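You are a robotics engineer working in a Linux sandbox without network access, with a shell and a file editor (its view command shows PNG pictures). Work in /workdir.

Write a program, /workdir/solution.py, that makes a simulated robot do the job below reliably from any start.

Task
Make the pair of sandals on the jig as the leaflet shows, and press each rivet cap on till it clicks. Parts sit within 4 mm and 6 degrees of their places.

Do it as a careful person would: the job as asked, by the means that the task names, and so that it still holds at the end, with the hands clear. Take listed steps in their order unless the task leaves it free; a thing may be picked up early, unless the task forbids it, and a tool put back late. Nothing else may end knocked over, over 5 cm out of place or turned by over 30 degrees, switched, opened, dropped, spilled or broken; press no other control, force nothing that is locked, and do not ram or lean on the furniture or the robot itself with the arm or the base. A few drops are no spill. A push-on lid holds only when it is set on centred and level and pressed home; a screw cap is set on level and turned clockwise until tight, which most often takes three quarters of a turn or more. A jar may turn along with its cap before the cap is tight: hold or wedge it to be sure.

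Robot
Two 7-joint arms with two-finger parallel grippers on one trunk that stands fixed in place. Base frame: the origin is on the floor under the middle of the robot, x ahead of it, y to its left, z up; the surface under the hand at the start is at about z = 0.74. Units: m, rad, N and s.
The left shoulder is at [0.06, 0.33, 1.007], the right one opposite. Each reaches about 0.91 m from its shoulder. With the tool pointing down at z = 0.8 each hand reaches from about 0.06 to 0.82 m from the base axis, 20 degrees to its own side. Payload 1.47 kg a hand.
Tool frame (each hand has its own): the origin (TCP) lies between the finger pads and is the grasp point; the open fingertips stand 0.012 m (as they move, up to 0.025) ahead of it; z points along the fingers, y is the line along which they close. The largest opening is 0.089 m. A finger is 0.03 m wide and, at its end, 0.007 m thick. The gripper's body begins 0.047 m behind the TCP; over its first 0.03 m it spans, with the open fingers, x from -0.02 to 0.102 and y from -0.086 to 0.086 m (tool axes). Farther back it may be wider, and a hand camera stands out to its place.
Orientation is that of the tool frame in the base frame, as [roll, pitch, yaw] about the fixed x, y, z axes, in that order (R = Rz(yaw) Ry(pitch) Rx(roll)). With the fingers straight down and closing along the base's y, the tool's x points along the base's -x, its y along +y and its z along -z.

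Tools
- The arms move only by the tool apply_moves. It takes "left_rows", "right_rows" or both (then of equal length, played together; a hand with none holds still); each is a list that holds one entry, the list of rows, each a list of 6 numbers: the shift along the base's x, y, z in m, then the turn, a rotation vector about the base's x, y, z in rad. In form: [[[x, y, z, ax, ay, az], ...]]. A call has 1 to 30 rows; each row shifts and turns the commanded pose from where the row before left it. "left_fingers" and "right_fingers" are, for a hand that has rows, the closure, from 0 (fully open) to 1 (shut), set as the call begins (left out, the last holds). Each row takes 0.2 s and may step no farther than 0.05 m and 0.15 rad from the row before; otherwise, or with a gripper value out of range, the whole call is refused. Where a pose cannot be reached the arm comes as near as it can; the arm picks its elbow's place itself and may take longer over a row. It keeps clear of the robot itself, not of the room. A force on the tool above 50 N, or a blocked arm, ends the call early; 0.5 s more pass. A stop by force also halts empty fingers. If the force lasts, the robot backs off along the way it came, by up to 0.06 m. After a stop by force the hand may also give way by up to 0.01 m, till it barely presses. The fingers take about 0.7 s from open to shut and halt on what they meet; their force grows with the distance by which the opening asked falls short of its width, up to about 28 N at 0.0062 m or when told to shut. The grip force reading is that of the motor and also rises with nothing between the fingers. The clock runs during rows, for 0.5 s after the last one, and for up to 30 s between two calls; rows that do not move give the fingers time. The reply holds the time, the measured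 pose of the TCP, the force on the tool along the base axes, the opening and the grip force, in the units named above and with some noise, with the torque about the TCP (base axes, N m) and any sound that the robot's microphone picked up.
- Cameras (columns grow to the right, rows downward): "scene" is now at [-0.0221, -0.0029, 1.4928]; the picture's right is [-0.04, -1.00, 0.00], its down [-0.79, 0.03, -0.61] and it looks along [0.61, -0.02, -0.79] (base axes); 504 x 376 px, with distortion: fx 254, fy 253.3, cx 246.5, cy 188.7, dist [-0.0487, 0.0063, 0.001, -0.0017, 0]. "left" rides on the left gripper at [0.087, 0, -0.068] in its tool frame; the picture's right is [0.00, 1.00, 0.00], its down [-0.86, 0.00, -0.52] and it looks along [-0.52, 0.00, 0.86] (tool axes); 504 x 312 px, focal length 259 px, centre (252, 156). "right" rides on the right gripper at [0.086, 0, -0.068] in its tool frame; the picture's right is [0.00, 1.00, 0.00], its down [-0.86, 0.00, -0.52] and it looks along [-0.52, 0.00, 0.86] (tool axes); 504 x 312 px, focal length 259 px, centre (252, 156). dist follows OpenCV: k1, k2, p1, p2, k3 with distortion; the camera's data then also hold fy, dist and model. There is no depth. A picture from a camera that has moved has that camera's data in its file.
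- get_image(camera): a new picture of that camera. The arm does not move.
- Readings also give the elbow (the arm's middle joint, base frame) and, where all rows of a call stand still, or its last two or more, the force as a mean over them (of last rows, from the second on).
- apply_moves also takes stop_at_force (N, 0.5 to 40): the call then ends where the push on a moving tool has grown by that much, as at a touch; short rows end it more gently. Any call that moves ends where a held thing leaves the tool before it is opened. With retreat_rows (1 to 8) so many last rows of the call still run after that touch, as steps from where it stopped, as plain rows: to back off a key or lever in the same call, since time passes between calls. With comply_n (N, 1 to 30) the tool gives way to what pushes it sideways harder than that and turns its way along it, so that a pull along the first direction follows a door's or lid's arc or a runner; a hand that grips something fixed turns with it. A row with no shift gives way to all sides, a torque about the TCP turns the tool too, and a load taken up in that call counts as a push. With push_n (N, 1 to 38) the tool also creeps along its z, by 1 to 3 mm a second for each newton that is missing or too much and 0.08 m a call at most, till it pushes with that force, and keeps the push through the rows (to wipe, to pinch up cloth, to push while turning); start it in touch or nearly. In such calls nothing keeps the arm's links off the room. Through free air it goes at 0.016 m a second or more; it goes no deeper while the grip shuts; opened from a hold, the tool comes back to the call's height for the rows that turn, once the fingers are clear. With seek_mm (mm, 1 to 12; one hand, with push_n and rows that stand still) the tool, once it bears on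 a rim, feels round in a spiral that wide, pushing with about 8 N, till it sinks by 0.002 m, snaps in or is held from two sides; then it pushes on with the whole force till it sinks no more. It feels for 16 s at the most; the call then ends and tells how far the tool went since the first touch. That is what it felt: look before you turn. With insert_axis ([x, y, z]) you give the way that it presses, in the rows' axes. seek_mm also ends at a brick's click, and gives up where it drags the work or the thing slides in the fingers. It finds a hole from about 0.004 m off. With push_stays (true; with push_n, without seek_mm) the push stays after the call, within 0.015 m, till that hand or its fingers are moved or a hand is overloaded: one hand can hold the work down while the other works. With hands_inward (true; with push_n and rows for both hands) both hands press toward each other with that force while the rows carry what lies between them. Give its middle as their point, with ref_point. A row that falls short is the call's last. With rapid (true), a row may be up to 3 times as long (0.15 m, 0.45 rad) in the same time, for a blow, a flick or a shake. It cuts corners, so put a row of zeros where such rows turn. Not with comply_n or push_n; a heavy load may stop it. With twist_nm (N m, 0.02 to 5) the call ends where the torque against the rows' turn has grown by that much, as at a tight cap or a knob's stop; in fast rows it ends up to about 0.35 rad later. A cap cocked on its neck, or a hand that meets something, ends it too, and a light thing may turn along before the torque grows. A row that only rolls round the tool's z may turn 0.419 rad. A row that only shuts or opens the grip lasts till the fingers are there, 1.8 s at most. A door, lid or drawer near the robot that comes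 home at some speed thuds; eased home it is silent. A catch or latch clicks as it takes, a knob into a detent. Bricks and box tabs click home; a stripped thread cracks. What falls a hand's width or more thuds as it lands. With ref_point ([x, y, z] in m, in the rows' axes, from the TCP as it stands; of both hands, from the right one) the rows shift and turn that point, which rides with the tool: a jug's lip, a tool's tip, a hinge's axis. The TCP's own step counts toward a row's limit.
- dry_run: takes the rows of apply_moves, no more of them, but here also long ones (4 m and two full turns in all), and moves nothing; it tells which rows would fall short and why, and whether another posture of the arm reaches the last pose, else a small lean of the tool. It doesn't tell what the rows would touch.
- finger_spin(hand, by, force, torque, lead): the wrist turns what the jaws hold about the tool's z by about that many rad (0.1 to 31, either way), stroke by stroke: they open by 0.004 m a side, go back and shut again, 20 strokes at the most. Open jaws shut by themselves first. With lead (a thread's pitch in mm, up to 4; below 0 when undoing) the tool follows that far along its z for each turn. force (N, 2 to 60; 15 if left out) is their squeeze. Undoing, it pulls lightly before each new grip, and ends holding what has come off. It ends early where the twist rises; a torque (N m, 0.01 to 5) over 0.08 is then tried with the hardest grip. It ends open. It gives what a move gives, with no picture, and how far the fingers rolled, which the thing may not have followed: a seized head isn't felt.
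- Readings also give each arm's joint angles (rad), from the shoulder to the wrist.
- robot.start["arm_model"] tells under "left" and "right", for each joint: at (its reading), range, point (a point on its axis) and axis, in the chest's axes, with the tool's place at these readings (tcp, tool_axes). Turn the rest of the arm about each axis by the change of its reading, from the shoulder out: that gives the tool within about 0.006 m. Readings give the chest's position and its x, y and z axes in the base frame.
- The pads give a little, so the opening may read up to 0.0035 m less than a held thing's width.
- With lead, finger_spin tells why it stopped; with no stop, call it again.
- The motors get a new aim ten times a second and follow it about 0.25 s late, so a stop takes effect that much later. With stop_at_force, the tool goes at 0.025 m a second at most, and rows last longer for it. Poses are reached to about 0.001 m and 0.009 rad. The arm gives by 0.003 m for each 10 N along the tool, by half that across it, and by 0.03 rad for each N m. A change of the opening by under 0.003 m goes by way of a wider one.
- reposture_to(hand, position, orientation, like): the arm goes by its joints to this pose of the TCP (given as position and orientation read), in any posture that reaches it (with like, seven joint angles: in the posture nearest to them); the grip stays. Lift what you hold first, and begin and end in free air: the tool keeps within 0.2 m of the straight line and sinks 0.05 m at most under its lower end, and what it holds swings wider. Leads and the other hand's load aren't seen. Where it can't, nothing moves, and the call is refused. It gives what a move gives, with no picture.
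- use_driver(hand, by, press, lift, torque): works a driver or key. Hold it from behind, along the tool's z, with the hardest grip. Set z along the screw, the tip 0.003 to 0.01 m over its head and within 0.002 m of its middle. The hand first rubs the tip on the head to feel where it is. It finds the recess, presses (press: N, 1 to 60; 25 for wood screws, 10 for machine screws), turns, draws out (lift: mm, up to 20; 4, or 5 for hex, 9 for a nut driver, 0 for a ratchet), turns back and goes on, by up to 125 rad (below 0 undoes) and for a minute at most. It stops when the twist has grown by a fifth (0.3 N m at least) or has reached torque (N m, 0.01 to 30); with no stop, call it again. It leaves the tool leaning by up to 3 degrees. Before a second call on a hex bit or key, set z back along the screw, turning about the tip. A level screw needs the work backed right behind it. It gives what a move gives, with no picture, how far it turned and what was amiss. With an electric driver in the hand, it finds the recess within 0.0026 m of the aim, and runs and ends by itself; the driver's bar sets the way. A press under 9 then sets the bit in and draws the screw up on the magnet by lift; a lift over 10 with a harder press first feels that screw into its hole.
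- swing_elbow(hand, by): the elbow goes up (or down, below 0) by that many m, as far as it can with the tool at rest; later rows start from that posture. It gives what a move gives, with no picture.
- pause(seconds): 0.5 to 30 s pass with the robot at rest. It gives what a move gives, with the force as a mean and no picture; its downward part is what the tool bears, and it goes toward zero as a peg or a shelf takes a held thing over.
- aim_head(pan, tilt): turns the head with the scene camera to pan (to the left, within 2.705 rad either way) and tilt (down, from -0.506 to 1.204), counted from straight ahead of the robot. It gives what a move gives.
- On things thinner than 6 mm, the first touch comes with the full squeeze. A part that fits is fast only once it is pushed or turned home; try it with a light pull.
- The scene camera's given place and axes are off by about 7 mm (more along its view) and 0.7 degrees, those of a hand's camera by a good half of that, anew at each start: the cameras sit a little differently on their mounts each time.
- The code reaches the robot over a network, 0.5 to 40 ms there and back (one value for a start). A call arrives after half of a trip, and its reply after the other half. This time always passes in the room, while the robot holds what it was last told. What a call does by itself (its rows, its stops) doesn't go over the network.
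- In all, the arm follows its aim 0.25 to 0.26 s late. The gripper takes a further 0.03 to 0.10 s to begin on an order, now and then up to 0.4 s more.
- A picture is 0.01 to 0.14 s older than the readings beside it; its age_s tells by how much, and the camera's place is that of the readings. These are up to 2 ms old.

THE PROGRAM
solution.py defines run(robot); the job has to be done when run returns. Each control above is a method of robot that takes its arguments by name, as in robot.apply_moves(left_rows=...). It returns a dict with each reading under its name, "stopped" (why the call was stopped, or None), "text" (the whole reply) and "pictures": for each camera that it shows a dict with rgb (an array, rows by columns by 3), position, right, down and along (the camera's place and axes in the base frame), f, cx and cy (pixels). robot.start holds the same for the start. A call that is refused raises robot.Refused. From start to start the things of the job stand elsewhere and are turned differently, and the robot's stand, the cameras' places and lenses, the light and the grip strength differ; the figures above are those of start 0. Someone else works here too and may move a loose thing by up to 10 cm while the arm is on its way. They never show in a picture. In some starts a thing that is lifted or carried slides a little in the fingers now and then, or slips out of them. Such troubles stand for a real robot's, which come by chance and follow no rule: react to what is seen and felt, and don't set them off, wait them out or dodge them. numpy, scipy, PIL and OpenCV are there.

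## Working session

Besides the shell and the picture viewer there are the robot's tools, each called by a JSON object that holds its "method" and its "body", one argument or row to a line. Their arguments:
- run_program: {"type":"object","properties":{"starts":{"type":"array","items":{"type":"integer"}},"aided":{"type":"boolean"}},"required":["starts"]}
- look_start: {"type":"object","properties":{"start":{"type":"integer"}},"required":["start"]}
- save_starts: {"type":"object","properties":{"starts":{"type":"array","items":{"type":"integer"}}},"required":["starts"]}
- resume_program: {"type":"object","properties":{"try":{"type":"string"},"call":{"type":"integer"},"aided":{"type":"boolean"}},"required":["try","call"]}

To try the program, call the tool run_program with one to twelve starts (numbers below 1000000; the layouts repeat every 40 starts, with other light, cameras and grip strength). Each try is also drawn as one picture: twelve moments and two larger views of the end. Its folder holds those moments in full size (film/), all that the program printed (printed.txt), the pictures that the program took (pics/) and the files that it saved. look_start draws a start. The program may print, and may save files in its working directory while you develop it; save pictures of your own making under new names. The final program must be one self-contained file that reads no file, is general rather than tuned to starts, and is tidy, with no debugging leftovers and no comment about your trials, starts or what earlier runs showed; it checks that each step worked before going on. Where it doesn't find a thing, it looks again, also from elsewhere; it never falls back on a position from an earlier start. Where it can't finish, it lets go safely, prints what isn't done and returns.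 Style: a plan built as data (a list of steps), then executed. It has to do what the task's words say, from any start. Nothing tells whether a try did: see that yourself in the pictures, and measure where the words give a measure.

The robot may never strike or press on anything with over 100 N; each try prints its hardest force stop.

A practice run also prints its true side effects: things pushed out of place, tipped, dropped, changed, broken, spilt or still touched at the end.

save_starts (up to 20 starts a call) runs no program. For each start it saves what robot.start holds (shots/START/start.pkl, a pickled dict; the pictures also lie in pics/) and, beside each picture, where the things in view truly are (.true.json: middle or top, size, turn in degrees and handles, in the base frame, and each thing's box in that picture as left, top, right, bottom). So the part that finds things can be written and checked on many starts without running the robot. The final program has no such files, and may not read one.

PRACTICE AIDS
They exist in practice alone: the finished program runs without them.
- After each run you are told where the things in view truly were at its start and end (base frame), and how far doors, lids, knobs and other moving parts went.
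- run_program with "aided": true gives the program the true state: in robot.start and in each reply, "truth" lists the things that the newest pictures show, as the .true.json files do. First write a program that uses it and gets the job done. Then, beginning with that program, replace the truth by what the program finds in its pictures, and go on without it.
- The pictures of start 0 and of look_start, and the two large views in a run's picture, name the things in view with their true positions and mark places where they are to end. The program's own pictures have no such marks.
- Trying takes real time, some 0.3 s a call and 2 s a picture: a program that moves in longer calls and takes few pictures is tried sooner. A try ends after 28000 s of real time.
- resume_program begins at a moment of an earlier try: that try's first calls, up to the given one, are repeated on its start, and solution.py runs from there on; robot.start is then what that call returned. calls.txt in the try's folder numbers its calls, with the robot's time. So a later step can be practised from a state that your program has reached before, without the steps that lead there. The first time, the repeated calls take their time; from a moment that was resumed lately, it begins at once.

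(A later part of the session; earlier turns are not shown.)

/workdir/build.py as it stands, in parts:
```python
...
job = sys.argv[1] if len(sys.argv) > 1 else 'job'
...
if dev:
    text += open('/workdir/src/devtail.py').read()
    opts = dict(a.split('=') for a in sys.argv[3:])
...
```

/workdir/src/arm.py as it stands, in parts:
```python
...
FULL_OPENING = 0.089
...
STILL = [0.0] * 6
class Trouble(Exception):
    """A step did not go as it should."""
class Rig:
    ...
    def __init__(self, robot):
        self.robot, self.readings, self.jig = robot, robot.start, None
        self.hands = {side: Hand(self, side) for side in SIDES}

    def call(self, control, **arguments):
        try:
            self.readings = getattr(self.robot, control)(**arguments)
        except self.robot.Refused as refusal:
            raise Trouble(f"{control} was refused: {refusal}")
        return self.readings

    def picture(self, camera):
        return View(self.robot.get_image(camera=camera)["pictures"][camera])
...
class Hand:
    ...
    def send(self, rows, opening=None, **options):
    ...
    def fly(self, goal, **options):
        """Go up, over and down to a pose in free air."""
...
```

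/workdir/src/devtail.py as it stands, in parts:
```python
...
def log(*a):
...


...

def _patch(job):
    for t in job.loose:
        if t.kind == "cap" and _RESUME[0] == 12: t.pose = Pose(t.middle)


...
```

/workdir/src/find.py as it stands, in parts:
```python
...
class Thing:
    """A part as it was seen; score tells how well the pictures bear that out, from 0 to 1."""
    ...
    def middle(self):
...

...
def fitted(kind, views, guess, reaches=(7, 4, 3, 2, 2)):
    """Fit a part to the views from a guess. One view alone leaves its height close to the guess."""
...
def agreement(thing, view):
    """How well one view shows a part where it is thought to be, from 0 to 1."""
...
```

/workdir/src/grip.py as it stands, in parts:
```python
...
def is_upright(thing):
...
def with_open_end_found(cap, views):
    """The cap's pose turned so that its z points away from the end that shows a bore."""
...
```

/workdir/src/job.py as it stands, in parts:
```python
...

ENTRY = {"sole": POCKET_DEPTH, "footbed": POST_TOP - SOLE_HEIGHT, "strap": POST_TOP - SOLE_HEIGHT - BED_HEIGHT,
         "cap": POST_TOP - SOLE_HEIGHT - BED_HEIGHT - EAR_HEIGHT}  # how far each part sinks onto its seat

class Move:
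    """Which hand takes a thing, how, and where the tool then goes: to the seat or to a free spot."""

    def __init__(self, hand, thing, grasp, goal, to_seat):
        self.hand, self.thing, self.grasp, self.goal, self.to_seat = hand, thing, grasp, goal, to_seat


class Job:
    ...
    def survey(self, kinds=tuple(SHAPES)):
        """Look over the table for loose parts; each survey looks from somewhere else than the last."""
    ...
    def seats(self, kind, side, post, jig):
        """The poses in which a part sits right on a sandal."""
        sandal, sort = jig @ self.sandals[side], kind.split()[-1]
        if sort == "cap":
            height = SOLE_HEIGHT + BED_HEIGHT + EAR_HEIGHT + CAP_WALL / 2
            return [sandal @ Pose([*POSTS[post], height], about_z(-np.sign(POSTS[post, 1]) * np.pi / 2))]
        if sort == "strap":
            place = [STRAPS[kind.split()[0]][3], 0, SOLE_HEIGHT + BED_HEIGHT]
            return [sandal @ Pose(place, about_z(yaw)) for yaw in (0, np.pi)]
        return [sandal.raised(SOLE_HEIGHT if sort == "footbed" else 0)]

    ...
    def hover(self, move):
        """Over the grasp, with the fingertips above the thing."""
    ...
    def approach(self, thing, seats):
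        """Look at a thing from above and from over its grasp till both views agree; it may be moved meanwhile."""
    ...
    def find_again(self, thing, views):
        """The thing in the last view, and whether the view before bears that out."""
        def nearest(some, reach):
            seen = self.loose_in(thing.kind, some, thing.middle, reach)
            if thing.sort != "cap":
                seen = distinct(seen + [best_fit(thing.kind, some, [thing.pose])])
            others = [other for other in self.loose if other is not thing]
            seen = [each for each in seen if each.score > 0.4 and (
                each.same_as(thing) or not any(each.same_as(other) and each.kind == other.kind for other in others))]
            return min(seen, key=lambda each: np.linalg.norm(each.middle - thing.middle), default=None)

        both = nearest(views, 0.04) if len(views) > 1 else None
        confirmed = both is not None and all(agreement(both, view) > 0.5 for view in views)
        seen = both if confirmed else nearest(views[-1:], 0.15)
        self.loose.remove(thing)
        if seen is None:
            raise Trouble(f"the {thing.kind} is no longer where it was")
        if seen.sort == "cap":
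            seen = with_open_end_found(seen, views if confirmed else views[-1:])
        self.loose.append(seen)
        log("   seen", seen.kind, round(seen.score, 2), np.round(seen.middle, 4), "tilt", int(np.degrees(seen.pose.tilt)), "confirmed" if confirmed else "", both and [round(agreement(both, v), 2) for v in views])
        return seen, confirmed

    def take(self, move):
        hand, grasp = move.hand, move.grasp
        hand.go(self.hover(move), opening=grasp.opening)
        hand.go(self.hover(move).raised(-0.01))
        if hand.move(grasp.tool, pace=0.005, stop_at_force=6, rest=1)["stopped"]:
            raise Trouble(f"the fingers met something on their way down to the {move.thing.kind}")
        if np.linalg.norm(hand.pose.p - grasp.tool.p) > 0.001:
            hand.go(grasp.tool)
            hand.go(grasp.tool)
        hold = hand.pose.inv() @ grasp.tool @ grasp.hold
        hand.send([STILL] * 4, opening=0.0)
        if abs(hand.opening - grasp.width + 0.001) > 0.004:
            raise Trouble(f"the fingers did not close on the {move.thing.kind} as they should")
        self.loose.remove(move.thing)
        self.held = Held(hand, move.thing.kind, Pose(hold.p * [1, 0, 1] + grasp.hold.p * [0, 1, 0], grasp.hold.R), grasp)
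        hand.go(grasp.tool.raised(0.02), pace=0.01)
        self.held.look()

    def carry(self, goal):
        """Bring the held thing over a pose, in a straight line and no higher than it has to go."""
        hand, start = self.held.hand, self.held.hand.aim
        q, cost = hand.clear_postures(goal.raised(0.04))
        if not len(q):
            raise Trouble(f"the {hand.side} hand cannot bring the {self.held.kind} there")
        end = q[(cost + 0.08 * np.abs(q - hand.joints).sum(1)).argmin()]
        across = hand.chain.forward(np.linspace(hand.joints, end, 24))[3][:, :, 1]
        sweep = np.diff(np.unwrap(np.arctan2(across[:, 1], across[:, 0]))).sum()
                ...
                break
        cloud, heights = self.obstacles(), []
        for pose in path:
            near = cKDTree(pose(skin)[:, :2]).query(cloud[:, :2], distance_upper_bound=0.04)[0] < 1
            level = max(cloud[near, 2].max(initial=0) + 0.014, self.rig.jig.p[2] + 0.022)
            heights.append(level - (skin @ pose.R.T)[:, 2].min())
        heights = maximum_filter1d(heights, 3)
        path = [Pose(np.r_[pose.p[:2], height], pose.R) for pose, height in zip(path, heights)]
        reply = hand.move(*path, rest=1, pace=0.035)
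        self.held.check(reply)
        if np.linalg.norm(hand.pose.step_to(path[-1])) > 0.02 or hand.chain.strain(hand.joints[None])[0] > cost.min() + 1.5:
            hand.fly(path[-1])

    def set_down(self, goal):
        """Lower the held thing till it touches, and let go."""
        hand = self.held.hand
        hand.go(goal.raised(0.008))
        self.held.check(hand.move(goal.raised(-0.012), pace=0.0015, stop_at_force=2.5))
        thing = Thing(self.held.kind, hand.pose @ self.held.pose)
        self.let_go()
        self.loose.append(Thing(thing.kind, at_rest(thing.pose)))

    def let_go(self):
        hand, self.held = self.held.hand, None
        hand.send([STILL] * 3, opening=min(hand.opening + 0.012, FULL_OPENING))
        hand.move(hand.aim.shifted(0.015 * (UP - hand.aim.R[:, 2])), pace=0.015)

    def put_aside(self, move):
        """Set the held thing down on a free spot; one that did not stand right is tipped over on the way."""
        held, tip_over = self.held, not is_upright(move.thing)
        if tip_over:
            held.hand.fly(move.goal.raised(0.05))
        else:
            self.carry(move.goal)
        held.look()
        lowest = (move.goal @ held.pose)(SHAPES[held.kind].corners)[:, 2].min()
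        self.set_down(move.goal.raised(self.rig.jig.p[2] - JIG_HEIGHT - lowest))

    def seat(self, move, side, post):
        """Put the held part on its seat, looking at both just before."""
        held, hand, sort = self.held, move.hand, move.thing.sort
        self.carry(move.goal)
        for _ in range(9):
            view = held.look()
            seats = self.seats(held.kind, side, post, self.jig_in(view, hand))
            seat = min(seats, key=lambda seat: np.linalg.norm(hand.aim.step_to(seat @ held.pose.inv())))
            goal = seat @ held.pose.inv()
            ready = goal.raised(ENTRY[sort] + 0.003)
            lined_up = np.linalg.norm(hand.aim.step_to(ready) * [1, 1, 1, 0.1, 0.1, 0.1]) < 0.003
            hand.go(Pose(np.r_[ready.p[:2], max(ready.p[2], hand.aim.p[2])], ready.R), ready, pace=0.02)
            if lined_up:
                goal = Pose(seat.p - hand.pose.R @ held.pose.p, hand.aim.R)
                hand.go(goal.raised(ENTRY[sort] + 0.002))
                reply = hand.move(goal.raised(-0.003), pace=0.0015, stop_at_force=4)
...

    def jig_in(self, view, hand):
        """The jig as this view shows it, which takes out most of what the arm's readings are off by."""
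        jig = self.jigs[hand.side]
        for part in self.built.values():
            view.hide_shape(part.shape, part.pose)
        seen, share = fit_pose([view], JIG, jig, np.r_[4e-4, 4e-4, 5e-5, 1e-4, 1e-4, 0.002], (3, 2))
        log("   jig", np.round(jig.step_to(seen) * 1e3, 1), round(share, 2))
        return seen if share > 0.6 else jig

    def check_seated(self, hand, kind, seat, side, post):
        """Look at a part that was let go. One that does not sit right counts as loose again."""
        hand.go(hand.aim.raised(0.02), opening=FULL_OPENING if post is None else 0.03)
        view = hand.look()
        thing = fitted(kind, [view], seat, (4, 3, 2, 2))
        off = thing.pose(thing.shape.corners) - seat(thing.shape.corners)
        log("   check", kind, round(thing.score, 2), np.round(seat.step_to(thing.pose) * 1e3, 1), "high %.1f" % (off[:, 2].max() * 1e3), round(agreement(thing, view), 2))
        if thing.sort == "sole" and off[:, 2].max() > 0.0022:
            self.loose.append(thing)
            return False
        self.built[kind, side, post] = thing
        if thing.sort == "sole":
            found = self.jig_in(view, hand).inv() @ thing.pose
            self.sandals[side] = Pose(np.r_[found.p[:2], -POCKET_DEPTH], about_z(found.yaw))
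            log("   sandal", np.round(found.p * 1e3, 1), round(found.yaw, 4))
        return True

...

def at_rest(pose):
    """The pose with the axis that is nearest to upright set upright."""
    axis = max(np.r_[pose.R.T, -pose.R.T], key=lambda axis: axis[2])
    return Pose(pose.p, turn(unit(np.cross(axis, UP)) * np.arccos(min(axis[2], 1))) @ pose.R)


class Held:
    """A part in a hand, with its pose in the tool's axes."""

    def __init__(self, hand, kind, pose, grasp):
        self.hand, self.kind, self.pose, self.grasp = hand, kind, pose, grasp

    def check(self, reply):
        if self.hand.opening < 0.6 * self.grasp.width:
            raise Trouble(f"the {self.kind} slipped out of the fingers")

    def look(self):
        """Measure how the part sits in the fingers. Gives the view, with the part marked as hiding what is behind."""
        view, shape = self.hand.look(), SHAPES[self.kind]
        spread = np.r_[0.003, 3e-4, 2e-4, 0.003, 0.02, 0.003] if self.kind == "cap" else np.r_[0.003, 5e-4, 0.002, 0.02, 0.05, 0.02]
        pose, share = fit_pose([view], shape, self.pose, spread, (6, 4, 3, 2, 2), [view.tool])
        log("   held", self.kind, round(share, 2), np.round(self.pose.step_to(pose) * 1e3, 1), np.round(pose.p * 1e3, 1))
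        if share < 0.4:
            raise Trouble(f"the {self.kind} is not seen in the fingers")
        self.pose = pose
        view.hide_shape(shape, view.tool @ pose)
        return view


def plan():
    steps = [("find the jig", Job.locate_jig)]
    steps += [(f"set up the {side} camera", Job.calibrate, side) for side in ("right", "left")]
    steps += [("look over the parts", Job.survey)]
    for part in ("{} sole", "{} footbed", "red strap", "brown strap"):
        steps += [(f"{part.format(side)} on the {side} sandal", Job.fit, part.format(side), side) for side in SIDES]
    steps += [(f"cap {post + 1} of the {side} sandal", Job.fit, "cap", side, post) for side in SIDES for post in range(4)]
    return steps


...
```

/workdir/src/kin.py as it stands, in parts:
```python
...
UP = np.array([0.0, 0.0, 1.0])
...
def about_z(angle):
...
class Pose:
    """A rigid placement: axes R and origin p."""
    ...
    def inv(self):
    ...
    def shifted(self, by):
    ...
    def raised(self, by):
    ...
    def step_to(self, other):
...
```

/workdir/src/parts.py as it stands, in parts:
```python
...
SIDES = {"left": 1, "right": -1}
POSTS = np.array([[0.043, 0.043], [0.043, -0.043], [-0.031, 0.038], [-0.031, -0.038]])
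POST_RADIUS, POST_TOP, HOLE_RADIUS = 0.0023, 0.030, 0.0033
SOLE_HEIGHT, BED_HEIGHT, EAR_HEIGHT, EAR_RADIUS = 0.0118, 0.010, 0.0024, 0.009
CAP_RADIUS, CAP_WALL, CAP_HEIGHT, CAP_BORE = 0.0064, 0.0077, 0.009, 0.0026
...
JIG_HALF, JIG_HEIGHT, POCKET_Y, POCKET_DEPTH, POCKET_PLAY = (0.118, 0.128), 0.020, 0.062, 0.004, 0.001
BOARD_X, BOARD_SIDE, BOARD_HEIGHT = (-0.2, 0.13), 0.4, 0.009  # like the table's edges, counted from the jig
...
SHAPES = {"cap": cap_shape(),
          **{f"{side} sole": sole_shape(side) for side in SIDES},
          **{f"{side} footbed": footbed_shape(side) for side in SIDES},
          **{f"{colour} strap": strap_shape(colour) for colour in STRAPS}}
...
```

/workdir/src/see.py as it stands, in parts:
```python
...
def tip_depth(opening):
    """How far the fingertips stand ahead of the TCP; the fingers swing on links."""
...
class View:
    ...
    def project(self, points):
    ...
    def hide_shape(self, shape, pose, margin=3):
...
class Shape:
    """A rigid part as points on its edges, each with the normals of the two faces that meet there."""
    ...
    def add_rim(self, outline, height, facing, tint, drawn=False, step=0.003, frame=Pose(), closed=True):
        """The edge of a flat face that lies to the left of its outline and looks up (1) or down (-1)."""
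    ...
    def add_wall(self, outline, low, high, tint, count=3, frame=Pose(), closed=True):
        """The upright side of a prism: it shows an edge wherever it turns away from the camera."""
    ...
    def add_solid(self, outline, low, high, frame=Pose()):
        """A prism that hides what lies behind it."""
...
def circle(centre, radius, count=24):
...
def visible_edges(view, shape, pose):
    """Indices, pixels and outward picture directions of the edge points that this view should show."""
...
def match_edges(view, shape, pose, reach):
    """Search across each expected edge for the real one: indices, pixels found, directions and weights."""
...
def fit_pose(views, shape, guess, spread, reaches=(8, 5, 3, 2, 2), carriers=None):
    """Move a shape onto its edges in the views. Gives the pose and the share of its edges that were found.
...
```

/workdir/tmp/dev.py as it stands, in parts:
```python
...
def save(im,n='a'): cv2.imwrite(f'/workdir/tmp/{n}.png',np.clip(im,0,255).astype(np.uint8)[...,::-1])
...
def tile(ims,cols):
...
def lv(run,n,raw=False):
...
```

```bash
cd /workdir && cut -c1-1000 runs/015_start5/log.txt | sed 's/ q\[[^]]*\]//'; cd tmp; cat > t1.py <<'E'
from dev import *
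import os
run=[os.path.basename(r) for r in glob.glob('/workdir/runs/'+sys.argv[1]+'*')][0]
ims=[]
for n in map(int,sys.argv[2:]):
    v=lv(run,n); ims.append(v.rgb)
save(tile(ims,3))
E
python3 t1.py 015 0 1 2 3 4 5
```

```text
== cap 1 of the left sandal (step 12, call 282, cpu 1)
   t374.7 repos l n0 p[0.2991 0.6045 1.0078] w0.0889 f[-0.5  0.3  0.5]   
   t375.6 apply l n2 p[0.2995 0.6044 1.0079] w0.0889 f[-0.4  0.3  0.3]   
   t379.9 repos r n0 p[0.3221 0.2507 0.8848] w0.0886 f[ 0.6 -0.3 -0.9]   
   t381.2 apply r n4 p[0.3242 0.2508 0.8011] w0.0886 f[-0.7  0.8 -0.2] {'right_fingers': 0.0}  
   [pic v000 right]
      bore [ 0.   -0.01  1.  ] [array([], dtype=float64), array([-0.23])]
   seen cap 0.87 [0.3577 0.251  0.7529] tilt 0  None
   t383.6 apply r n6 p[0.3647 0.2497 0.8025] w0.0399 f[-0.6 -0.6 -0.7] {'right_fingers': 0.551}  
   [pic v001 right]
      bore [ 0.01 -0.01  1.  ] [array([], dtype=float64), array([-0.22, -0.11])]
   seen cap 0.84 [0.3575 0.2511 0.752 ] tilt 0 confirmed [0.98, 0.91]
move right cap seat [0.583 0.117 0.816]
   t384.8 apply r n2 p[0.365  0.2507 0.8001] w0.0251 f[-0.4 -0.2  0.2] {'right_fingers': 0.721}  
   t385.7 apply r n2 p[0.3661 0.2515 0.7899] w0.0251 f[1.2 0.5 0.5]   
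   t387.0 apply r n4 p[0.3648 0.2519 0.7769] w0.0251 f[ 0.9  0.  -0.4] {'stop_at_force': 6}  
   t387.9 apply r n2 p[0.3648 0.2518 0.777 ] w0.0251 f[-0.2  1.1 -0.7]   
   t388.8 apply r n2 p[0.3648 0.2518 0.777 ] w0.0251 f[-0.1  0.9  0. ]   
   t390.3 apply r n4 p[0.3648 0.2518 0.777 ] w0.0127 f[-0.9  0.8 -0.2] {'right_fingers': 1.0}  
   t391.4 apply r n3 p[0.3642 0.2515 0.796 ] w0.0127 f[ 1.  -0.1 -0.4]   
   [pic v002 right]
   held cap 1.0 [-1.8 -0.  -0.  -0.  -4.3  0. ] [-9.2 -0.  25. ]
   t395.0 apply r n15 p[0.5813 0.1169 0.8719] w0.0127 f[-0.3 -0.3 -0.9]   
   [pic v003 right]
   held cap 0.93 [ 0.   0.   0.  -0.  -0.5  0. ] [-9.2  0.  25. ]
   jig [ 0.2  1.1 -0.  -0.   0.  -0. ] 0.95
   t396.6 apply r n5 p[0.5825 0.1179 0.8265] w0.0127 f[-0.3 -0.2  0. ]   
   [pic v004 right]
   held cap 0.68 [ 0.5 -0.  -0.  -0.  -5.1 -0. ] [-8.7 -0.  25. ]
   jig [ 0.   0.   0.  -0.  -0.  -0.8] 0.49
   t397.6 apply r n2 p[0.5822 0.1161 0.8262] w0.0127 f[ 0.3 -0.5 -0.8]   
   t398.5 apply r n2 p[0.5823 0.1159 0.8249] w0.0127 f[-0.2 -0.7 -0.1]   
   t400.6 apply r n8 p[0.5823 0.1165 0.8189] w0.0127 f[ 0.3 -0.5  3. ] {'stop_at_force': 4}  
   inserted gap 0.5 [-0.2 -0.6  0.4  2.9 -1.7  2.4]
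   t401.7 apply r n3 p[0.5825 0.1168 0.8187] w0.0127 f[-1.   0.2  3.2]   
   press 0.3 [-0.25 -0.89  4.49]
   t402.8 apply r n3 p[0.5823 0.1166 0.8185] w0.0127 f[0.5 1.  5.2]   
   press 0.1 [ 0.5  -0.18  4.69]
   t403.9 apply r n3 p[0.5823 0.1167 0.8184] w0.0127 f[ 0.2 -0.9  7.3]   
   press -0.0 [ 0.26 -0.39  6.18]
   t405.0 apply r n3 p[0.5821 0.1167 0.8171] w0.0127 f[-1.5 -1.4  6.9]   {'heard': 'snap'}
   press -1.3 [-0.78 -2.18  7.14]
   t406.1 apply r n3 p[0.5821 0.1167 0.8171] w0.0127 f[-1.4 -2.1  6.2]   
   press -1.3 [-0.91 -2.29  7.07]
   t407.2 apply r n3 p[0.5822 0.1167 0.817 ] w0.0127 f[-1.5 -1.5  7.8]   
   press -1.4 [-0.66 -1.61  8.91]
   t408.3 apply r n3 p[0.5824 0.1169 0.8168] w0.0127 f[-2.8 -2.3 11. ]   
   press -1.6 [-3.2  -2.53 10.56]
   t409.4 apply r n3 p[0.5825 0.1171 0.8168] w0.0127 f[-3.  -3.3 11.8]   
   press -1.6 [-3.2  -4.07 11.66]
   t410.5 apply r n3 p[0.5826 0.1174 0.8169] w0.0127 f[-5.  -5.3 14.1]   
   press -1.5 [-5.2  -5.25 13.75]
   t411.6 apply r n3 p[0.5826 0.1173 0.8167] w0.0127 f[-4.6 -3.4 14.4]   
   press -1.7 [-3.83 -4.03 14.74]
   t412.7 apply r n3 p[0.5827 0.1176 0.8164] w0.0127 f[-3.3 -4.9 15.5]   
   press -2.0 [-4.13 -5.06 14.55]
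   t413.8 apply r n3 p[0.5828 0.1179 0.8155] w0.0127 f[-3.8 -5.5 14.8]   
   press -2.9 [-4.51 -5.61 15.27]
   t414.7 apply r n2 p[0.5819 0.1169 0.8156] w0.0127 f[2.1 0.7 0.9]   
   [pic v005 right]
   held cap 0.24 [-2.4 -0.  -0.  -0.  -1.5  0. ] [-11.1  -0.   25. ]
TROUBLE the cap is not seen in the fingers
```

View /workdir/tmp/a.png

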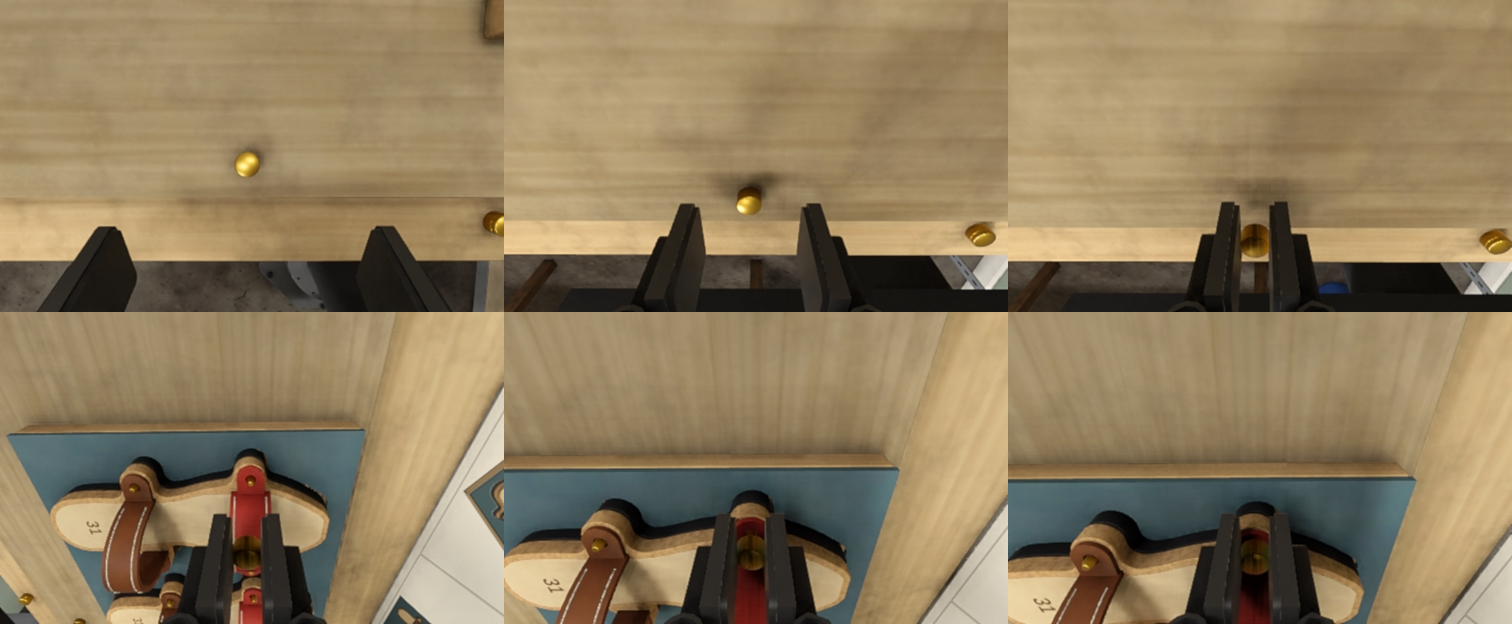

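```bash
cd /workdir/tmp; cat > t5.py <<'E'
from dev import *
from find import *
def post_shape(low):
    shape=Shape()
    for post in POSTS:
        shape.add_wall(circle(post, POST_RADIUS, 36), low, POST_TOP - 0.002, "brass", 4)
        shape.add_rim(circle(post, 0.0014), POST_TOP - 0.0005, 1, "brass", step=0.0008)
        shape.add_solid(circle(post, POST_RADIUS - 0.0004, 8), low, POST_TOP - 0.001)
    return shape
S=post_shape(0.0245)
ims=[]
for run,n,side in (('015_start5',3,1),('015_start5',4,1),('014_start5',62,-1),('014_start5',55,1)):
    v=lv(run,n); 
    P=v.jig@Pose([0,side*POCKET_Y,-POCKET_DEPTH])
    pose,sh=fit_pose([v],S,P,np.r_[0.002,0.002,1e-4,1e-4,1e-4,0.01],(3,2,2))
    print(run,n,sh,np.round(P.step_to(pose)*1e3,1))
    for post in POSTS:
        c=v.project(pose([*post,0.026]))
        im=cv2.getRectSubPix(v.rgb,(31,31),tuple(c)); sc=8
        im=np.clip(cv2.resize(im,None,fx=sc,fy=sc,interpolation=cv2.INTER_CUBIC),0,255).astype(np.uint8)
        i,px,nn=visible_edges(v,S,pose); _,fd,_,w=match_edges(v,S,pose,2)
        for p,f,ww in zip(px,fd,w):
            cv2.circle(im,tuple(np.round((p-c+15.5)*sc).astype(int)),1,(0,255,0) if ww>0.5 else (255,0,255),-1)
        ims.append(im)
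save(tile(ims,8))
E
ls ../runs/014_start5/v* | tail -1; grep -n 'pic v05[0-9]\|pic v06\|check brown' ../runs/014_start5/log.txt | cut -c1-40 | tr '\n' ' '; python3 t5.py
```

```text
../runs/014_start5/v064.pkl
300:   [pic v050 right] 307:   [pic v051 left] 310:   [pic v052 left] 320:   [pic v053 left] 323:   [pic v054 left] 327:   [pic v055 left] 335:   [pic v056 left] 345:   [pic v057 left] 346:   check brown strap 0.85 [ -0.1  -0 350:   [pic v058 left] 353:   [pic v059 left] 363:   [pic v060 left] 367:   [pic v061 left] 371:   [pic v062 left] 379:   [pic v063 left] 389:   [pic v064 left] 390:   check brown strap 0.82 [ -0.4  -0 015_start5 3 0.4226892302256486 [ 0.   0.1  0.   0.  -0.   3.6]
015_start5 4 0.5050141021316364 [-0.6 -0.6  0.   0.   0.   2.2]
014_start5 62 0.41786287995370136 [-0.3  0.1  0.  -0.  -0.   7.3]
014_start5 55 0.4149281514479659 [-0.1 -0.8  0.  -0.  -0.  -3.9]
```

View /workdir/tmp/a.png

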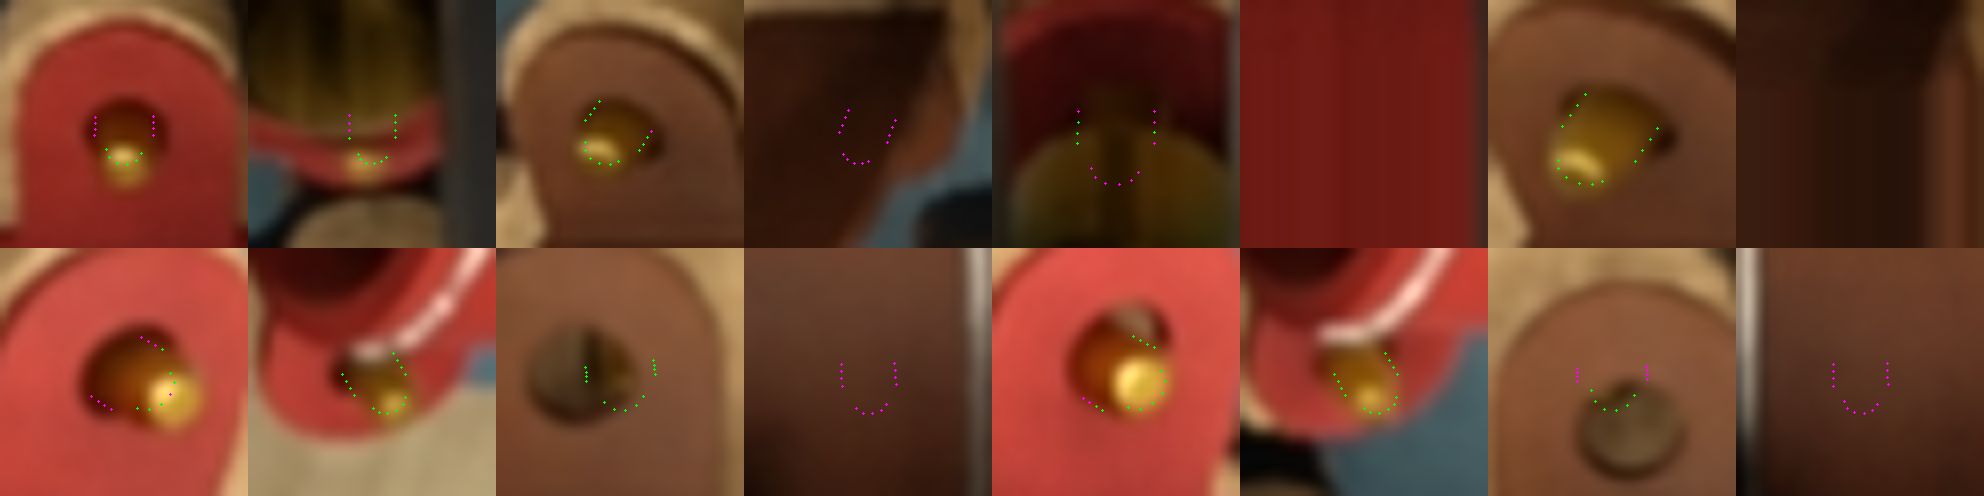

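```bash
cd /workdir && sed -n '1,2p;280,305p' runs/015_start5/calls.txt | tr '\n' ';'; cat > solution.py <<'E'
import numpy as np
def run(robot):
    Z=[0]*6
    def go(rows, **k):
        return robot.apply_moves(right_rows=[[list(map(float,x)) for x in rows]], **k)
    target=np.array([0.5823,0.1165,0.8255])
    r=robot.start
    out=open('log.txt','w')
    for d in [(0,y) for y in (-3,-2.5,-2,-1.5,-1,1,1.5,2,2.5,3)]+[(x,0) for x in (-3,-2.5,-2,-1.5,1.5,2,2.5,3)]:
        p=np.array(r['right_position'])
        r=go([[0,0,target[2]-p[2],0,0,0],[*(target[:2]+np.array(d)*1e-3-p[:2]),0,0,0,0],Z])
        a=np.array(r['right_position'])
        r=go([[0,0,-0.001,0,0,0]]*6,stop_at_force=2.5)
        print(d,np.round((a-target)*1e3,1),np.round((np.array(r['right_position'])-target)*1e3,1),r['right_wrist_force'],bool(r['stopped']),r.get('heard'),file=out)
    p=np.array(r['right_position'])
    r=go([[0,0,target[2]-p[2],0,0,0],[*(target[:2]+np.array([0,0.003])-p[:2]),0,0,0,0],Z])
    robot.get_image(camera='right')
    r=go([Z]*3,push_n=11,seek_mm=4)
    print(r['text'],file=out)
    print(np.round((np.array(r['right_position'])-target)*1e3,1),file=out)
    robot.get_image(camera='right')
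E
```

```text
1 5.1 s reposture_to;2 6.0 s apply_moves;280 370.5 s apply_moves;281 371.4 s apply_moves;282 371.4 s get_image;283 374.7 s reposture_to;284 375.6 s apply_moves;285 379.9 s reposture_to;286 381.2 s apply_moves;287 381.2 s get_image;288 383.6 s apply_moves;289 383.6 s get_image;290 384.8 s apply_moves;291 385.7 s apply_moves;292 387.0 s apply_moves;293 387.9 s apply_moves;294 388.8 s apply_moves;295 390.3 s apply_moves;296 391.4 s apply_moves;297 391.4 s get_image;298 395.0 s apply_moves;299 395.0 s get_image;300 396.6 s apply_moves;301 396.6 s get_image;302 397.6 s apply_moves;303 398.5 s apply_moves;304 400.6 s apply_moves;305 401.7 s apply_moves;
```

{"method": "resume_program", "body": {
  "try": "015_start5",
  "call": 303
}}

```text
start 5: the program ran to its end; ended at 457 s after 40 calls; force stops 0; side effects: sandal cap right is still touched; picture: runs/016_start5/film.png
truly, at the start (base frame, m): left-foot sandal sole middle [0.55, 0.21, 0.764], turned -90.0 degrees; left-foot cork footbed middle [0.57, 0.403, 0.754], turned -25.0 degrees; red toe strap middle [0.348, 0.403, 0.759], turned 26.0 degrees; brown instep strap middle [0.39, 0.21, 0.772], turned -90.0 degrees; right-foot sandal sole middle [0.55, -0.2, 0.764], turned -90.0 degrees; right-foot cork footbed middle [0.559, -0.396, 0.754], turned 141.0 degrees; red toe strap middle [0.39, -0.332, 0.763], turned -90.0 degrees; brown instep strap middle [0.372, -0.223, 0.772], turned -22.0 degrees; rivet cap middle [0.329, 0.024, 0.745], turned 69.0 degrees; rivet cap middle [0.359, 0.252, 0.754], turned -24.0 degrees; rivet cap middle [0.431, -0.33, 0.754], turned -157.0 degrees; sandal jig middle [0.54, 0.005, 0.759], turned -90.0 degrees; sandal making board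 middle [0.505, 0.005, 0.744], turned -90.0 degrees; blue sock middle [0.756, -0.419, 0.743]
truly, at the end (base frame, m): left-foot sandal sole middle [0.539, 0.067, 0.78], turned -91.0 degrees; left-foot cork footbed middle [0.538, 0.066, 0.782], turned -91.0 degrees; red toe strap middle [0.582, 0.067, 0.802], turned 89.0 degrees; brown instep strap middle [0.508, 0.067, 0.811], turned -91.0 degrees; right-foot sandal sole middle [0.541, -0.057, 0.78], turned -90.0 degrees; right-foot cork footbed middle [0.54, -0.058, 0.782], turned -90.0 degrees; red toe strap middle [0.583, -0.057, 0.801], turned -90.0 degrees; brown instep strap middle [0.509, -0.057, 0.81], turned -91.0 degrees; rivet cap middle [0.368, -0.125, 0.754], turned 136.0 degrees; rivet cap middle [0.314, -0.087, 0.745], turned 136.0 degrees; rivet cap middle [0.329, 0.024, 0.745], turned 69.0 degrees; rivet cap middle [0.583, 0.11, 0.797], turned 66.0 degrees; rivet cap middle [0.431, -0.33, 0.754], turned -157.0 degrees; sandal jig middle [0.54, 0.005, 0.759], turned -90.0 degrees; sandal making board middle [0.505, 0.005, 0.744], turned -90.0 degrees; sandal leaflet middle [0.84, -0.013, 0.873], turned -95.0 degrees
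```

```bash
cd /workdir && cut -c1-700 runs/016*/log.txt | grep -v '^left\|^chest\|^head\|joint\|elbow'
```

```text
(0, -3) [-0.1 -2.2  1.6] [-0.4 -1.9 -4.9] [0.4, 0.3, 0.1] False None
(0, -2.5) [-0.8 -2.8  0.6] [-0.6 -2.8 -3.7] [0.9, 0.2, 0.4] True None
(0, -2) [ 0.1 -1.9 -0.2] [ 0.5 -1.6 -6.5] [-1.3, 0.3, 0.3] False None
(0, -1.5) [-0.1 -2.  -0.4] [ 0.4 -1.6 -7. ] [0.6, 0.4, -0.1] False None
(0, -1) [ 0.4 -0.5  0.2] [-0.3 -0.5 -4.7] [-0.4, -0.2, 0.6] False None
(0, 1) [-0.5  1.3 -0.6] [-0.4  1.2 -3.8] [0.1, -0.5, 0.9] True None
(0, 1.5) [ 0.3  1.1 -1.2] [-1.   1.  -3.6] [-0.5, 0.1, 0.0] True None
(0, 2) [ 0.9  2.7 -0.7] [ 0.1  1.3 -3.8] [-0.2, 0.8, 1.7] True None
(0, 2.5) [ 0.9  3.  -0.4] [ 1.2  2.8 -3.5] [-0.3, 0.7, 0.6] True None
(0, 3) [ 0.4  2.6 -0.1] [ 0.2  2.7 -3.4] [-0.1, 0.2, 0.2] True None
(-3, 0) [-3.9  0.6 -0.8] [-4.3  0.5 -3.9] [0.2, 0.1, 0.0] True None
(-2.5, 0) [-1.7 -0.5  0.1] [-0.5 -0.4 -5.6] [0.8, 0.4, -0.2] False None
(-2, 0) [-2.6  1.   1. ] [-2.6  0.4 -3.9] [0.6, 0.4, 1.7] False None
(-1.5, 0) [-2.7  0.  -0.9] [-2.5  0.2 -3.8] [0.6, -0.5, 0.1] True None
(1.5, 0) [ 2.2  0.3 -0.5] [ 2.4  0.5 -3.7] [-0.6, 0.1, 0.2] True None
(2, 0) [ 2.1 -0.6 -0.1] [ 2.4 -0.2 -3.4] [-0.1, 0.4, 0.8] True None
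(2.5, 0) [ 2.   0.  -0.3] [ 1.4  0.4 -3.7] [-0.1, 0.3, 0.1] True None
(3, 0) [3.4 0.  1.8] [ 3.1 -0.7 -3.5] [-0.3, -0.4, 0.2] True None
time: 456.6
right_position: [0.5834, 0.116, 0.8175]
right_orientation: [3.14, -0.005, 1.558]
right_wrist_force: [-1.3, -1.2, 3.9]
right_mean force: [-1.27, 0.34, 6.76]
right_ft_torque: [0.01, 0.01, -0.03]
right_width: 0.0131
right_grasp_force: 28.1
the right tool went since the first touch: [0.0004, -0.004, -0.0042]
stopped in row 3 (right hand): it sank and bears again, or is held from two sides; the commanded pose is now the measured one
[ 1.1 -0.5 -8. ]
```

```bash
cd /workdir && python3 - <<'E'
s=open('src/job.py').read()
a=s.index('ENTRY = {'); b=s.index('class Move:')
s=s[:a]+'''# For each sort of part: how far it sinks onto its seat, and how far above the seat it may stop.
ENTRY = {"sole": (POCKET_DEPTH, 0.0018), "footbed": (POST_TOP - SOLE_HEIGHT, 0.003),
         "strap": (POST_TOP - SOLE_HEIGHT - BED_HEIGHT, 0.0032), "cap": (0.005, 0.0025)}
CAP_SEAT = 0.0292
# Where to try again after a miss, in the tool's x and y; the camera judges x less well.
TRIALS = 0.001 * np.array([[0, 0], [0, 0], [1.3, 0], [-1.3, 0], [0, 1.2], [0, -1.2], [2.4, 0], [-2.4, 0]])


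'''+s[b:]
s=s.replace('''            height = SOLE_HEIGHT + BED_HEIGHT + EAR_HEIGHT + CAP_WALL / 2
            return [sandal @ Pose([*POSTS[post], height]''','''            return [sandal @ Pose([*POSTS[post], CAP_SEAT]''')
s=s.replace('''            seen = with_open_end_found(seen, views if confirmed else views[-1:])
''','''            seen = resting(with_open_end_found(seen, views if confirmed else views[-1:]), self.rig.jig)
''')
a=s.index('    def take(self'); b=s.index('    def carry(')
s=s[:a]+'''    def take(self, move):
        hand, grasp = move.hand, move.grasp
        hand.go(self.hover(move), opening=grasp.opening)
        hand.go(self.hover(move).raised(-0.01))
        blocked = hand.move(grasp.tool, pace=0.005, stop_at_force=6, rest=1)["stopped"]
        if blocked and hand.pose.p[2] > grasp.tool.p[2] + 0.002:
            raise Trouble(f"the fingers met something on their way down to the {move.thing.kind}")
        hand.send([STILL] * 4, opening=0.0)
        if abs(hand.opening - grasp.width + 0.001) > 0.004:
            hand.send([STILL] * 3, opening=grasp.opening)
            raise Trouble(f"the fingers did not close on the {move.thing.kind} as they should")
        self.loose.remove(move.thing)
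        place = (hand.pose.inv() @ grasp.tool @ grasp.hold).p
        self.held = Held(move, Pose([place[0], grasp.hold.p[1], place[2]], grasp.hold.R))
        hand.go(grasp.tool.raised(0.02), pace=0.01)
        self.held.look()

'''+s[b:]
a=s.index('    def set_down('); b=s.index('    def jig_in(')
s=s[:a]+'''    def set_down(self, goal):
        """Lower the held thing till it touches, and let go."""
        hand = self.held.hand
        hand.go(goal.raised(0.008))
        hand.move(goal.raised(-0.012), pace=0.0015, stop_at_force=2.5)
        self.held.check()
        self.loose.append(Thing(self.held.kind, at_rest(hand.pose @ self.held.pose)))
        self.let_go()

    def let_go(self):
        hand, self.held = self.held.hand, None
        hand.send([STILL] * 3, opening=min(hand.opening + 0.012, FULL_OPENING))
        hand.move(hand.aim.shifted(0.015 * (UP - hand.aim.R[:, 2])), pace=0.015)

    def put_aside(self, move):
        """Set the held thing down on a free spot; one that did not stand right is tipped over on the way."""
        held = self.held
        if is_upright(move.thing):
            self.carry(move.goal)
        else:
            held.hand.fly(move.goal.raised(0.05))
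        held.look()
        lowest = (move.goal @ held.pose)(SHAPES[held.kind].corners)[:, 2].min()
        self.set_down(move.goal.raised(self.rig.jig.p[2] - JIG_HEIGHT - lowest))

    def line_up(self, side, post):
        """Bring the held part just over its seat, looking at both on the way down. Gives the seat."""
        held, hand = self.held, self.held.hand
        for _ in range(4):
            seats = self.seats(held.kind, side, post, self.jig_in(held.look(), hand))
            seat = min(seats, key=lambda seat: np.linalg.norm(hand.aim.step_to(seat @ held.pose.inv())))
            ready = (seat @ held.pose.inv()).raised(ENTRY[held.sort][0] + 0.004)
            step = hand.aim.step_to(ready)
            hand.go(Pose(np.r_[ready.p[:2], max(ready.p[2], hand.aim.p[2])], ready.R), ready, pace=0.02)
            if np.linalg.norm(step * [1, 1, 0.3, 0.1, 0.1, 0.1]) < 0.003:
                break
        return seat

    def insert(self, side, post):
        """Lower the held part onto its seat; where it stops too high, lift it and try close by. Gives the seat."""
        held, hand = self.held, self.held.hand
        depth, allowance = ENTRY[held.sort]
        for trial in TRIALS:
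            seat = self.line_up(side, post)
            goal = Pose(seat.p - hand.pose.R @ (held.pose.p - np.r_[trial, 0]), hand.aim.R)
            hand.go(goal.raised(depth + 0.002))
            hand.move(goal.raised(-0.003), pace=0.0015, stop_at_force=3 if held.sort == "cap" else 4)
            held.check()
            log("   inserted", trial * 1e3, np.round(seat.step_to(hand.pose @ held.pose) * 1e3, 1))
            if hand.pose.p[2] - goal.p[2] < allowance:
                return seat
            hand.move(hand.aim.raised(goal.p[2] + depth + 0.005 - hand.aim.p[2]), pace=0.01)
        raise Trouble(f"the {held.kind} does not go onto its seat")

    def press_home(self, seat):
        """Press the held cap till it clicks: first in the fingers, and where they slide on it, with their tips."""
        hand, hold = self.held.hand, self.held.pose
        hand.move(hand.aim.raised(-0.012), pace=0.001, stop_at_force=9)
        log("   pressed", np.round(seat.step_to(hand.pose @ hold) * 1e3, 1), self.rig.sounds)
        self.let_go()
        on_top = Pose(seat.p - hand.aim.R @ np.r_[hold.p[:2], tip_depth(0) + CAP_HEIGHT - CAP_WALL / 2], hand.aim.R)
        for force in (15, 25):
            if not self.rig.clicked():
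                hand.move(on_top.raised(0.012), opening=0.0, rest=3)
                hand.move(on_top.raised(-0.02), pace=0.0015, stop_at_force=force)
                log("   tips", np.round(on_top.step_to(hand.pose) * 1e3, 1), self.rig.sounds)
                hand.move(on_top.raised(0.02), pace=0.01)
        return self.rig.clicked()

'''+s[b:]
a=s.index('    def check_seated('); b=s.index('def at_rest(')
s=s[:a]+'''    def seen_on_seat(self, hand, kind, seat, side):
        """Look at a part that was let go: the part if it sits right, else it counts as loose again."""
        hand.go(hand.aim.raised(0.02), opening=FULL_OPENING if kind != "cap" else 0.03)
        view = hand.look()
        thing = fitted(kind, [view], seat, (4, 3, 2, 2))
        off = (thing.pose(thing.shape.corners) - seat(thing.shape.corners))[:, 2].max()
        log("   check", kind, round(thing.score, 2), np.round(seat.step_to(thing.pose) * 1e3, 1), "high %.1f" % (off * 1e3), round(agreement(thing, view), 2))
        if agreement(thing, view) < 0.5 or np.linalg.norm(thing.pose.p - seat.p) > 0.004 or (
                off > (0.0022 if thing.sort == "sole" else 0.005)):
            self.loose.append(thing)
            return None
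        if thing.sort == "sole":
            found = self.jig_in(view, hand).inv() @ thing.pose
            self.sandals[side] = Pose(np.r_[found.p[:2], -POCKET_DEPTH], about_z(found.yaw))
            log("   sandal", np.round(found.p * 1e3, 1), round(found.yaw, 4))
        return thing

    def try_to_fit(self, thing, side, post):
        """Take a thing and put it on its seat, or where it can be taken better. Gives the part if it is built in."""
        move = self.approach(thing, self.seats(thing.kind, side, post, self.rig.jig))
        log("move", move.hand.side, thing.kind, "seat" if move.to_seat else "aside", np.round(move.goal.p, 3))
        self.take(move)
        if not move.to_seat:
            return self.put_aside(move)
        self.carry(move.goal)
        self.rig.sounds.clear()
        seat = self.insert(side, post)
        if thing.sort != "cap":
            self.let_go()
        elif self.press_home(seat):
            return Thing("cap", seat)
        seen = self.seen_on_seat(move.hand, thing.kind, seat, side)
        return seen

    def recover(self):
        """Put back what is still held, and get both hands up."""
        if self.held and self.held.is_there():
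            self.carry(self.held.move.grasp.tool)
            self.set_down(self.held.move.grasp.tool)
        self.held = None
        for hand in self.hands.values():
            hand.rise()

    def fit(self, kind, side, post=None):
        """One step of the leaflet: a part goes onto a sandal."""
        wanted = lambda: sum(thing.kind == kind for thing in self.loose)
        for attempt in range(8):
            try:
                if not wanted():
                    self.survey((kind,))
                    continue
                thing = max((thing for thing in self.loose if thing.kind == kind), key=lambda thing: SIDES[side] * thing.middle[1])
                part = self.try_to_fit(thing, side, post)
                if part:
                    self.built[kind, side, post] = part
                    return
            except Trouble as trouble:
                print("trouble:", trouble)
                log("TROUBLE", trouble)
                raise
        raise Trouble(f"too many tries with the {kind}")


'''+s[b:]
a=s.index('class Held:'); b=s.index('def plan(')
s=s[:a]+'''class Held:
    """A part in a hand, with its pose in the tool's axes."""

    def __init__(self, move, pose):
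        self.move, self.hand, self.kind, self.sort, self.pose = move, move.hand, move.thing.kind, move.thing.sort, pose

    def is_there(self):
        return self.hand.opening > 0.6 * self.move.grasp.width

    def check(self):
        if not self.is_there():
            raise Trouble(f"the {self.kind} slipped out of the fingers")

    def look(self):
        """Measure how the part sits in the fingers. Gives the view, with the part marked as hiding what is behind."""
        self.check()
        view, shape = self.hand.look(), SHAPES[self.kind]
        spread = np.r_[0.003, 3e-4, 2e-4, 0.003, 0.02, 0.003] if self.kind == "cap" else np.r_[0.003, 5e-4, 0.002, 0.02, 0.05, 0.02]
        pose, share = fit_pose([view], shape, self.pose, spread, (6, 4, 3, 2, 2), [view.tool])
        log("   held", self.kind, round(share, 2), np.round(self.pose.step_to(pose) * 1e3, 1), np.round(pose.p * 1e3, 1))
        if share > (0.8 if self.kind == "cap" else 0.5):
            self.pose = pose
        view.hide_shape(shape, view.tool @ self.pose)
        return view


'''+s[b:]
s=s.replace('''        reply = hand.move(*path, rest=1, pace=0.035)
        self.held.check(reply)''','''        hand.move(*path, rest=1, pace=0.035)
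        self.held.check()''')
open('src/job.py','w').write(s)

s=open('src/arm.py').read()
s=s.replace("self.robot, self.readings, self.jig = robot, robot.start, None","self.robot, self.readings, self.jig, self.sounds = robot, robot.start, None, []")
s=s.replace('''        return self.readings

    def picture''','''        self.sounds += [str(self.readings["heard"])] if "heard" in self.readings else []
        return self.readings

    def clicked(self):
        return any("snap" in sound or "click" in sound for sound in self.sounds)

    def picture''')
open('src/arm.py','w').write(s)
s=open('src/grip.py').read()
s+='''

def resting(cap, jig):
    """The cap set exactly on the table, the board or the jig, if it was seen about that high."""
    lift = CAP_WALL / 2 if is_upright(cap) else CAP_HEIGHT - CAP_WALL / 2 if cap.pose.tilt > 2.4 else CAP_RADIUS
    rise = min(jig.p[2] + lift - cap.pose.p[2] - np.array([0, JIG_HEIGHT, JIG_HEIGHT + BOARD_HEIGHT]), key=abs)
    return Thing(cap.kind, cap.pose.raised(rise * (abs(rise) < 0.003)), cap.score)
'''
open('src/grip.py','w').write(s)
s=open('src/devtail.py').read()
s=s.replace('''def _patch(job):
''','''def _patch(job):
    job.rig.sounds = []
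''')
open('src/devtail.py','w').write(s)
E
python3 build.py grip,job dev run=014_start5 step=12
```

```text
resume 014_start5 call 282
1714 lines
```

{"method": "resume_program", "body": {
  "try": "014_start5",
  "call": 282
}}

```text
start 5: the program ran to its end; ended at 650 s after 218 calls; force stops 0; side effects: none; picture: runs/017_start5/film.png
truly, at the start (base frame, m): left-foot sandal sole middle [0.55, 0.21, 0.764], turned -90.0 degrees; left-foot cork footbed middle [0.57, 0.403, 0.754], turned -25.0 degrees; red toe strap middle [0.348, 0.403, 0.759], turned 26.0 degrees; brown instep strap middle [0.39, 0.21, 0.772], turned -90.0 degrees; right-foot sandal sole middle [0.55, -0.2, 0.764], turned -90.0 degrees; right-foot cork footbed middle [0.559, -0.396, 0.754], turned 141.0 degrees; red toe strap middle [0.39, -0.332, 0.763], turned -90.0 degrees; brown instep strap middle [0.372, -0.223, 0.772], turned -22.0 degrees; rivet cap middle [0.329, 0.024, 0.745], turned 69.0 degrees; rivet cap middle [0.359, 0.252, 0.754], turned -24.0 degrees; rivet cap middle [0.431, -0.33, 0.754], turned -157.0 degrees; sandal jig middle [0.54, 0.005, 0.759], turned -90.0 degrees; sandal making board middle [0.505, 0.005, 0.744], turned -90.0 degrees; blue sock middle [0.756, -0.419, 0.743]
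truly, at the end (base frame, m): left-foot sandal sole middle [0.54, 0.066, 0.78], turned -90.0 degrees; left-foot cork footbed middle [0.539, 0.065, 0.782], turned -90.0 degrees; red toe strap middle [0.582, 0.066, 0.801], turned 89.0 degrees; brown instep strap middle [0.509, 0.066, 0.81], turned -90.0 degrees; right-foot sandal sole middle [0.539, -0.056, 0.78], turned -90.0 degrees; right-foot cork footbed middle [0.539, -0.057, 0.782], turned -90.0 degrees; red toe strap middle [0.582, -0.056, 0.801], turned -90.0 degrees; brown instep strap middle [0.508, -0.056, 0.81], turned -91.0 degrees; rivet cap middle [0.368, -0.125, 0.754], turned 136.0 degrees; rivet cap middle [0.509, 0.028, 0.795], turned 136.0 degrees; rivet cap middle [0.509, 0.105, 0.796], turned -20.0 degrees; rivet cap middle [0.316, -0.299, 0.745], turned 177.0 degrees; rivet cap middle [0.582, -0.1, 0.795], turned -157.0 degrees; yellow right-foot shoe last middle [0.14, -0.698, 1.074], turned 99.0 degrees
trouble: the left hand finds no clear way
not done: cap 3 of the right sandal the left hand finds no clear way
```

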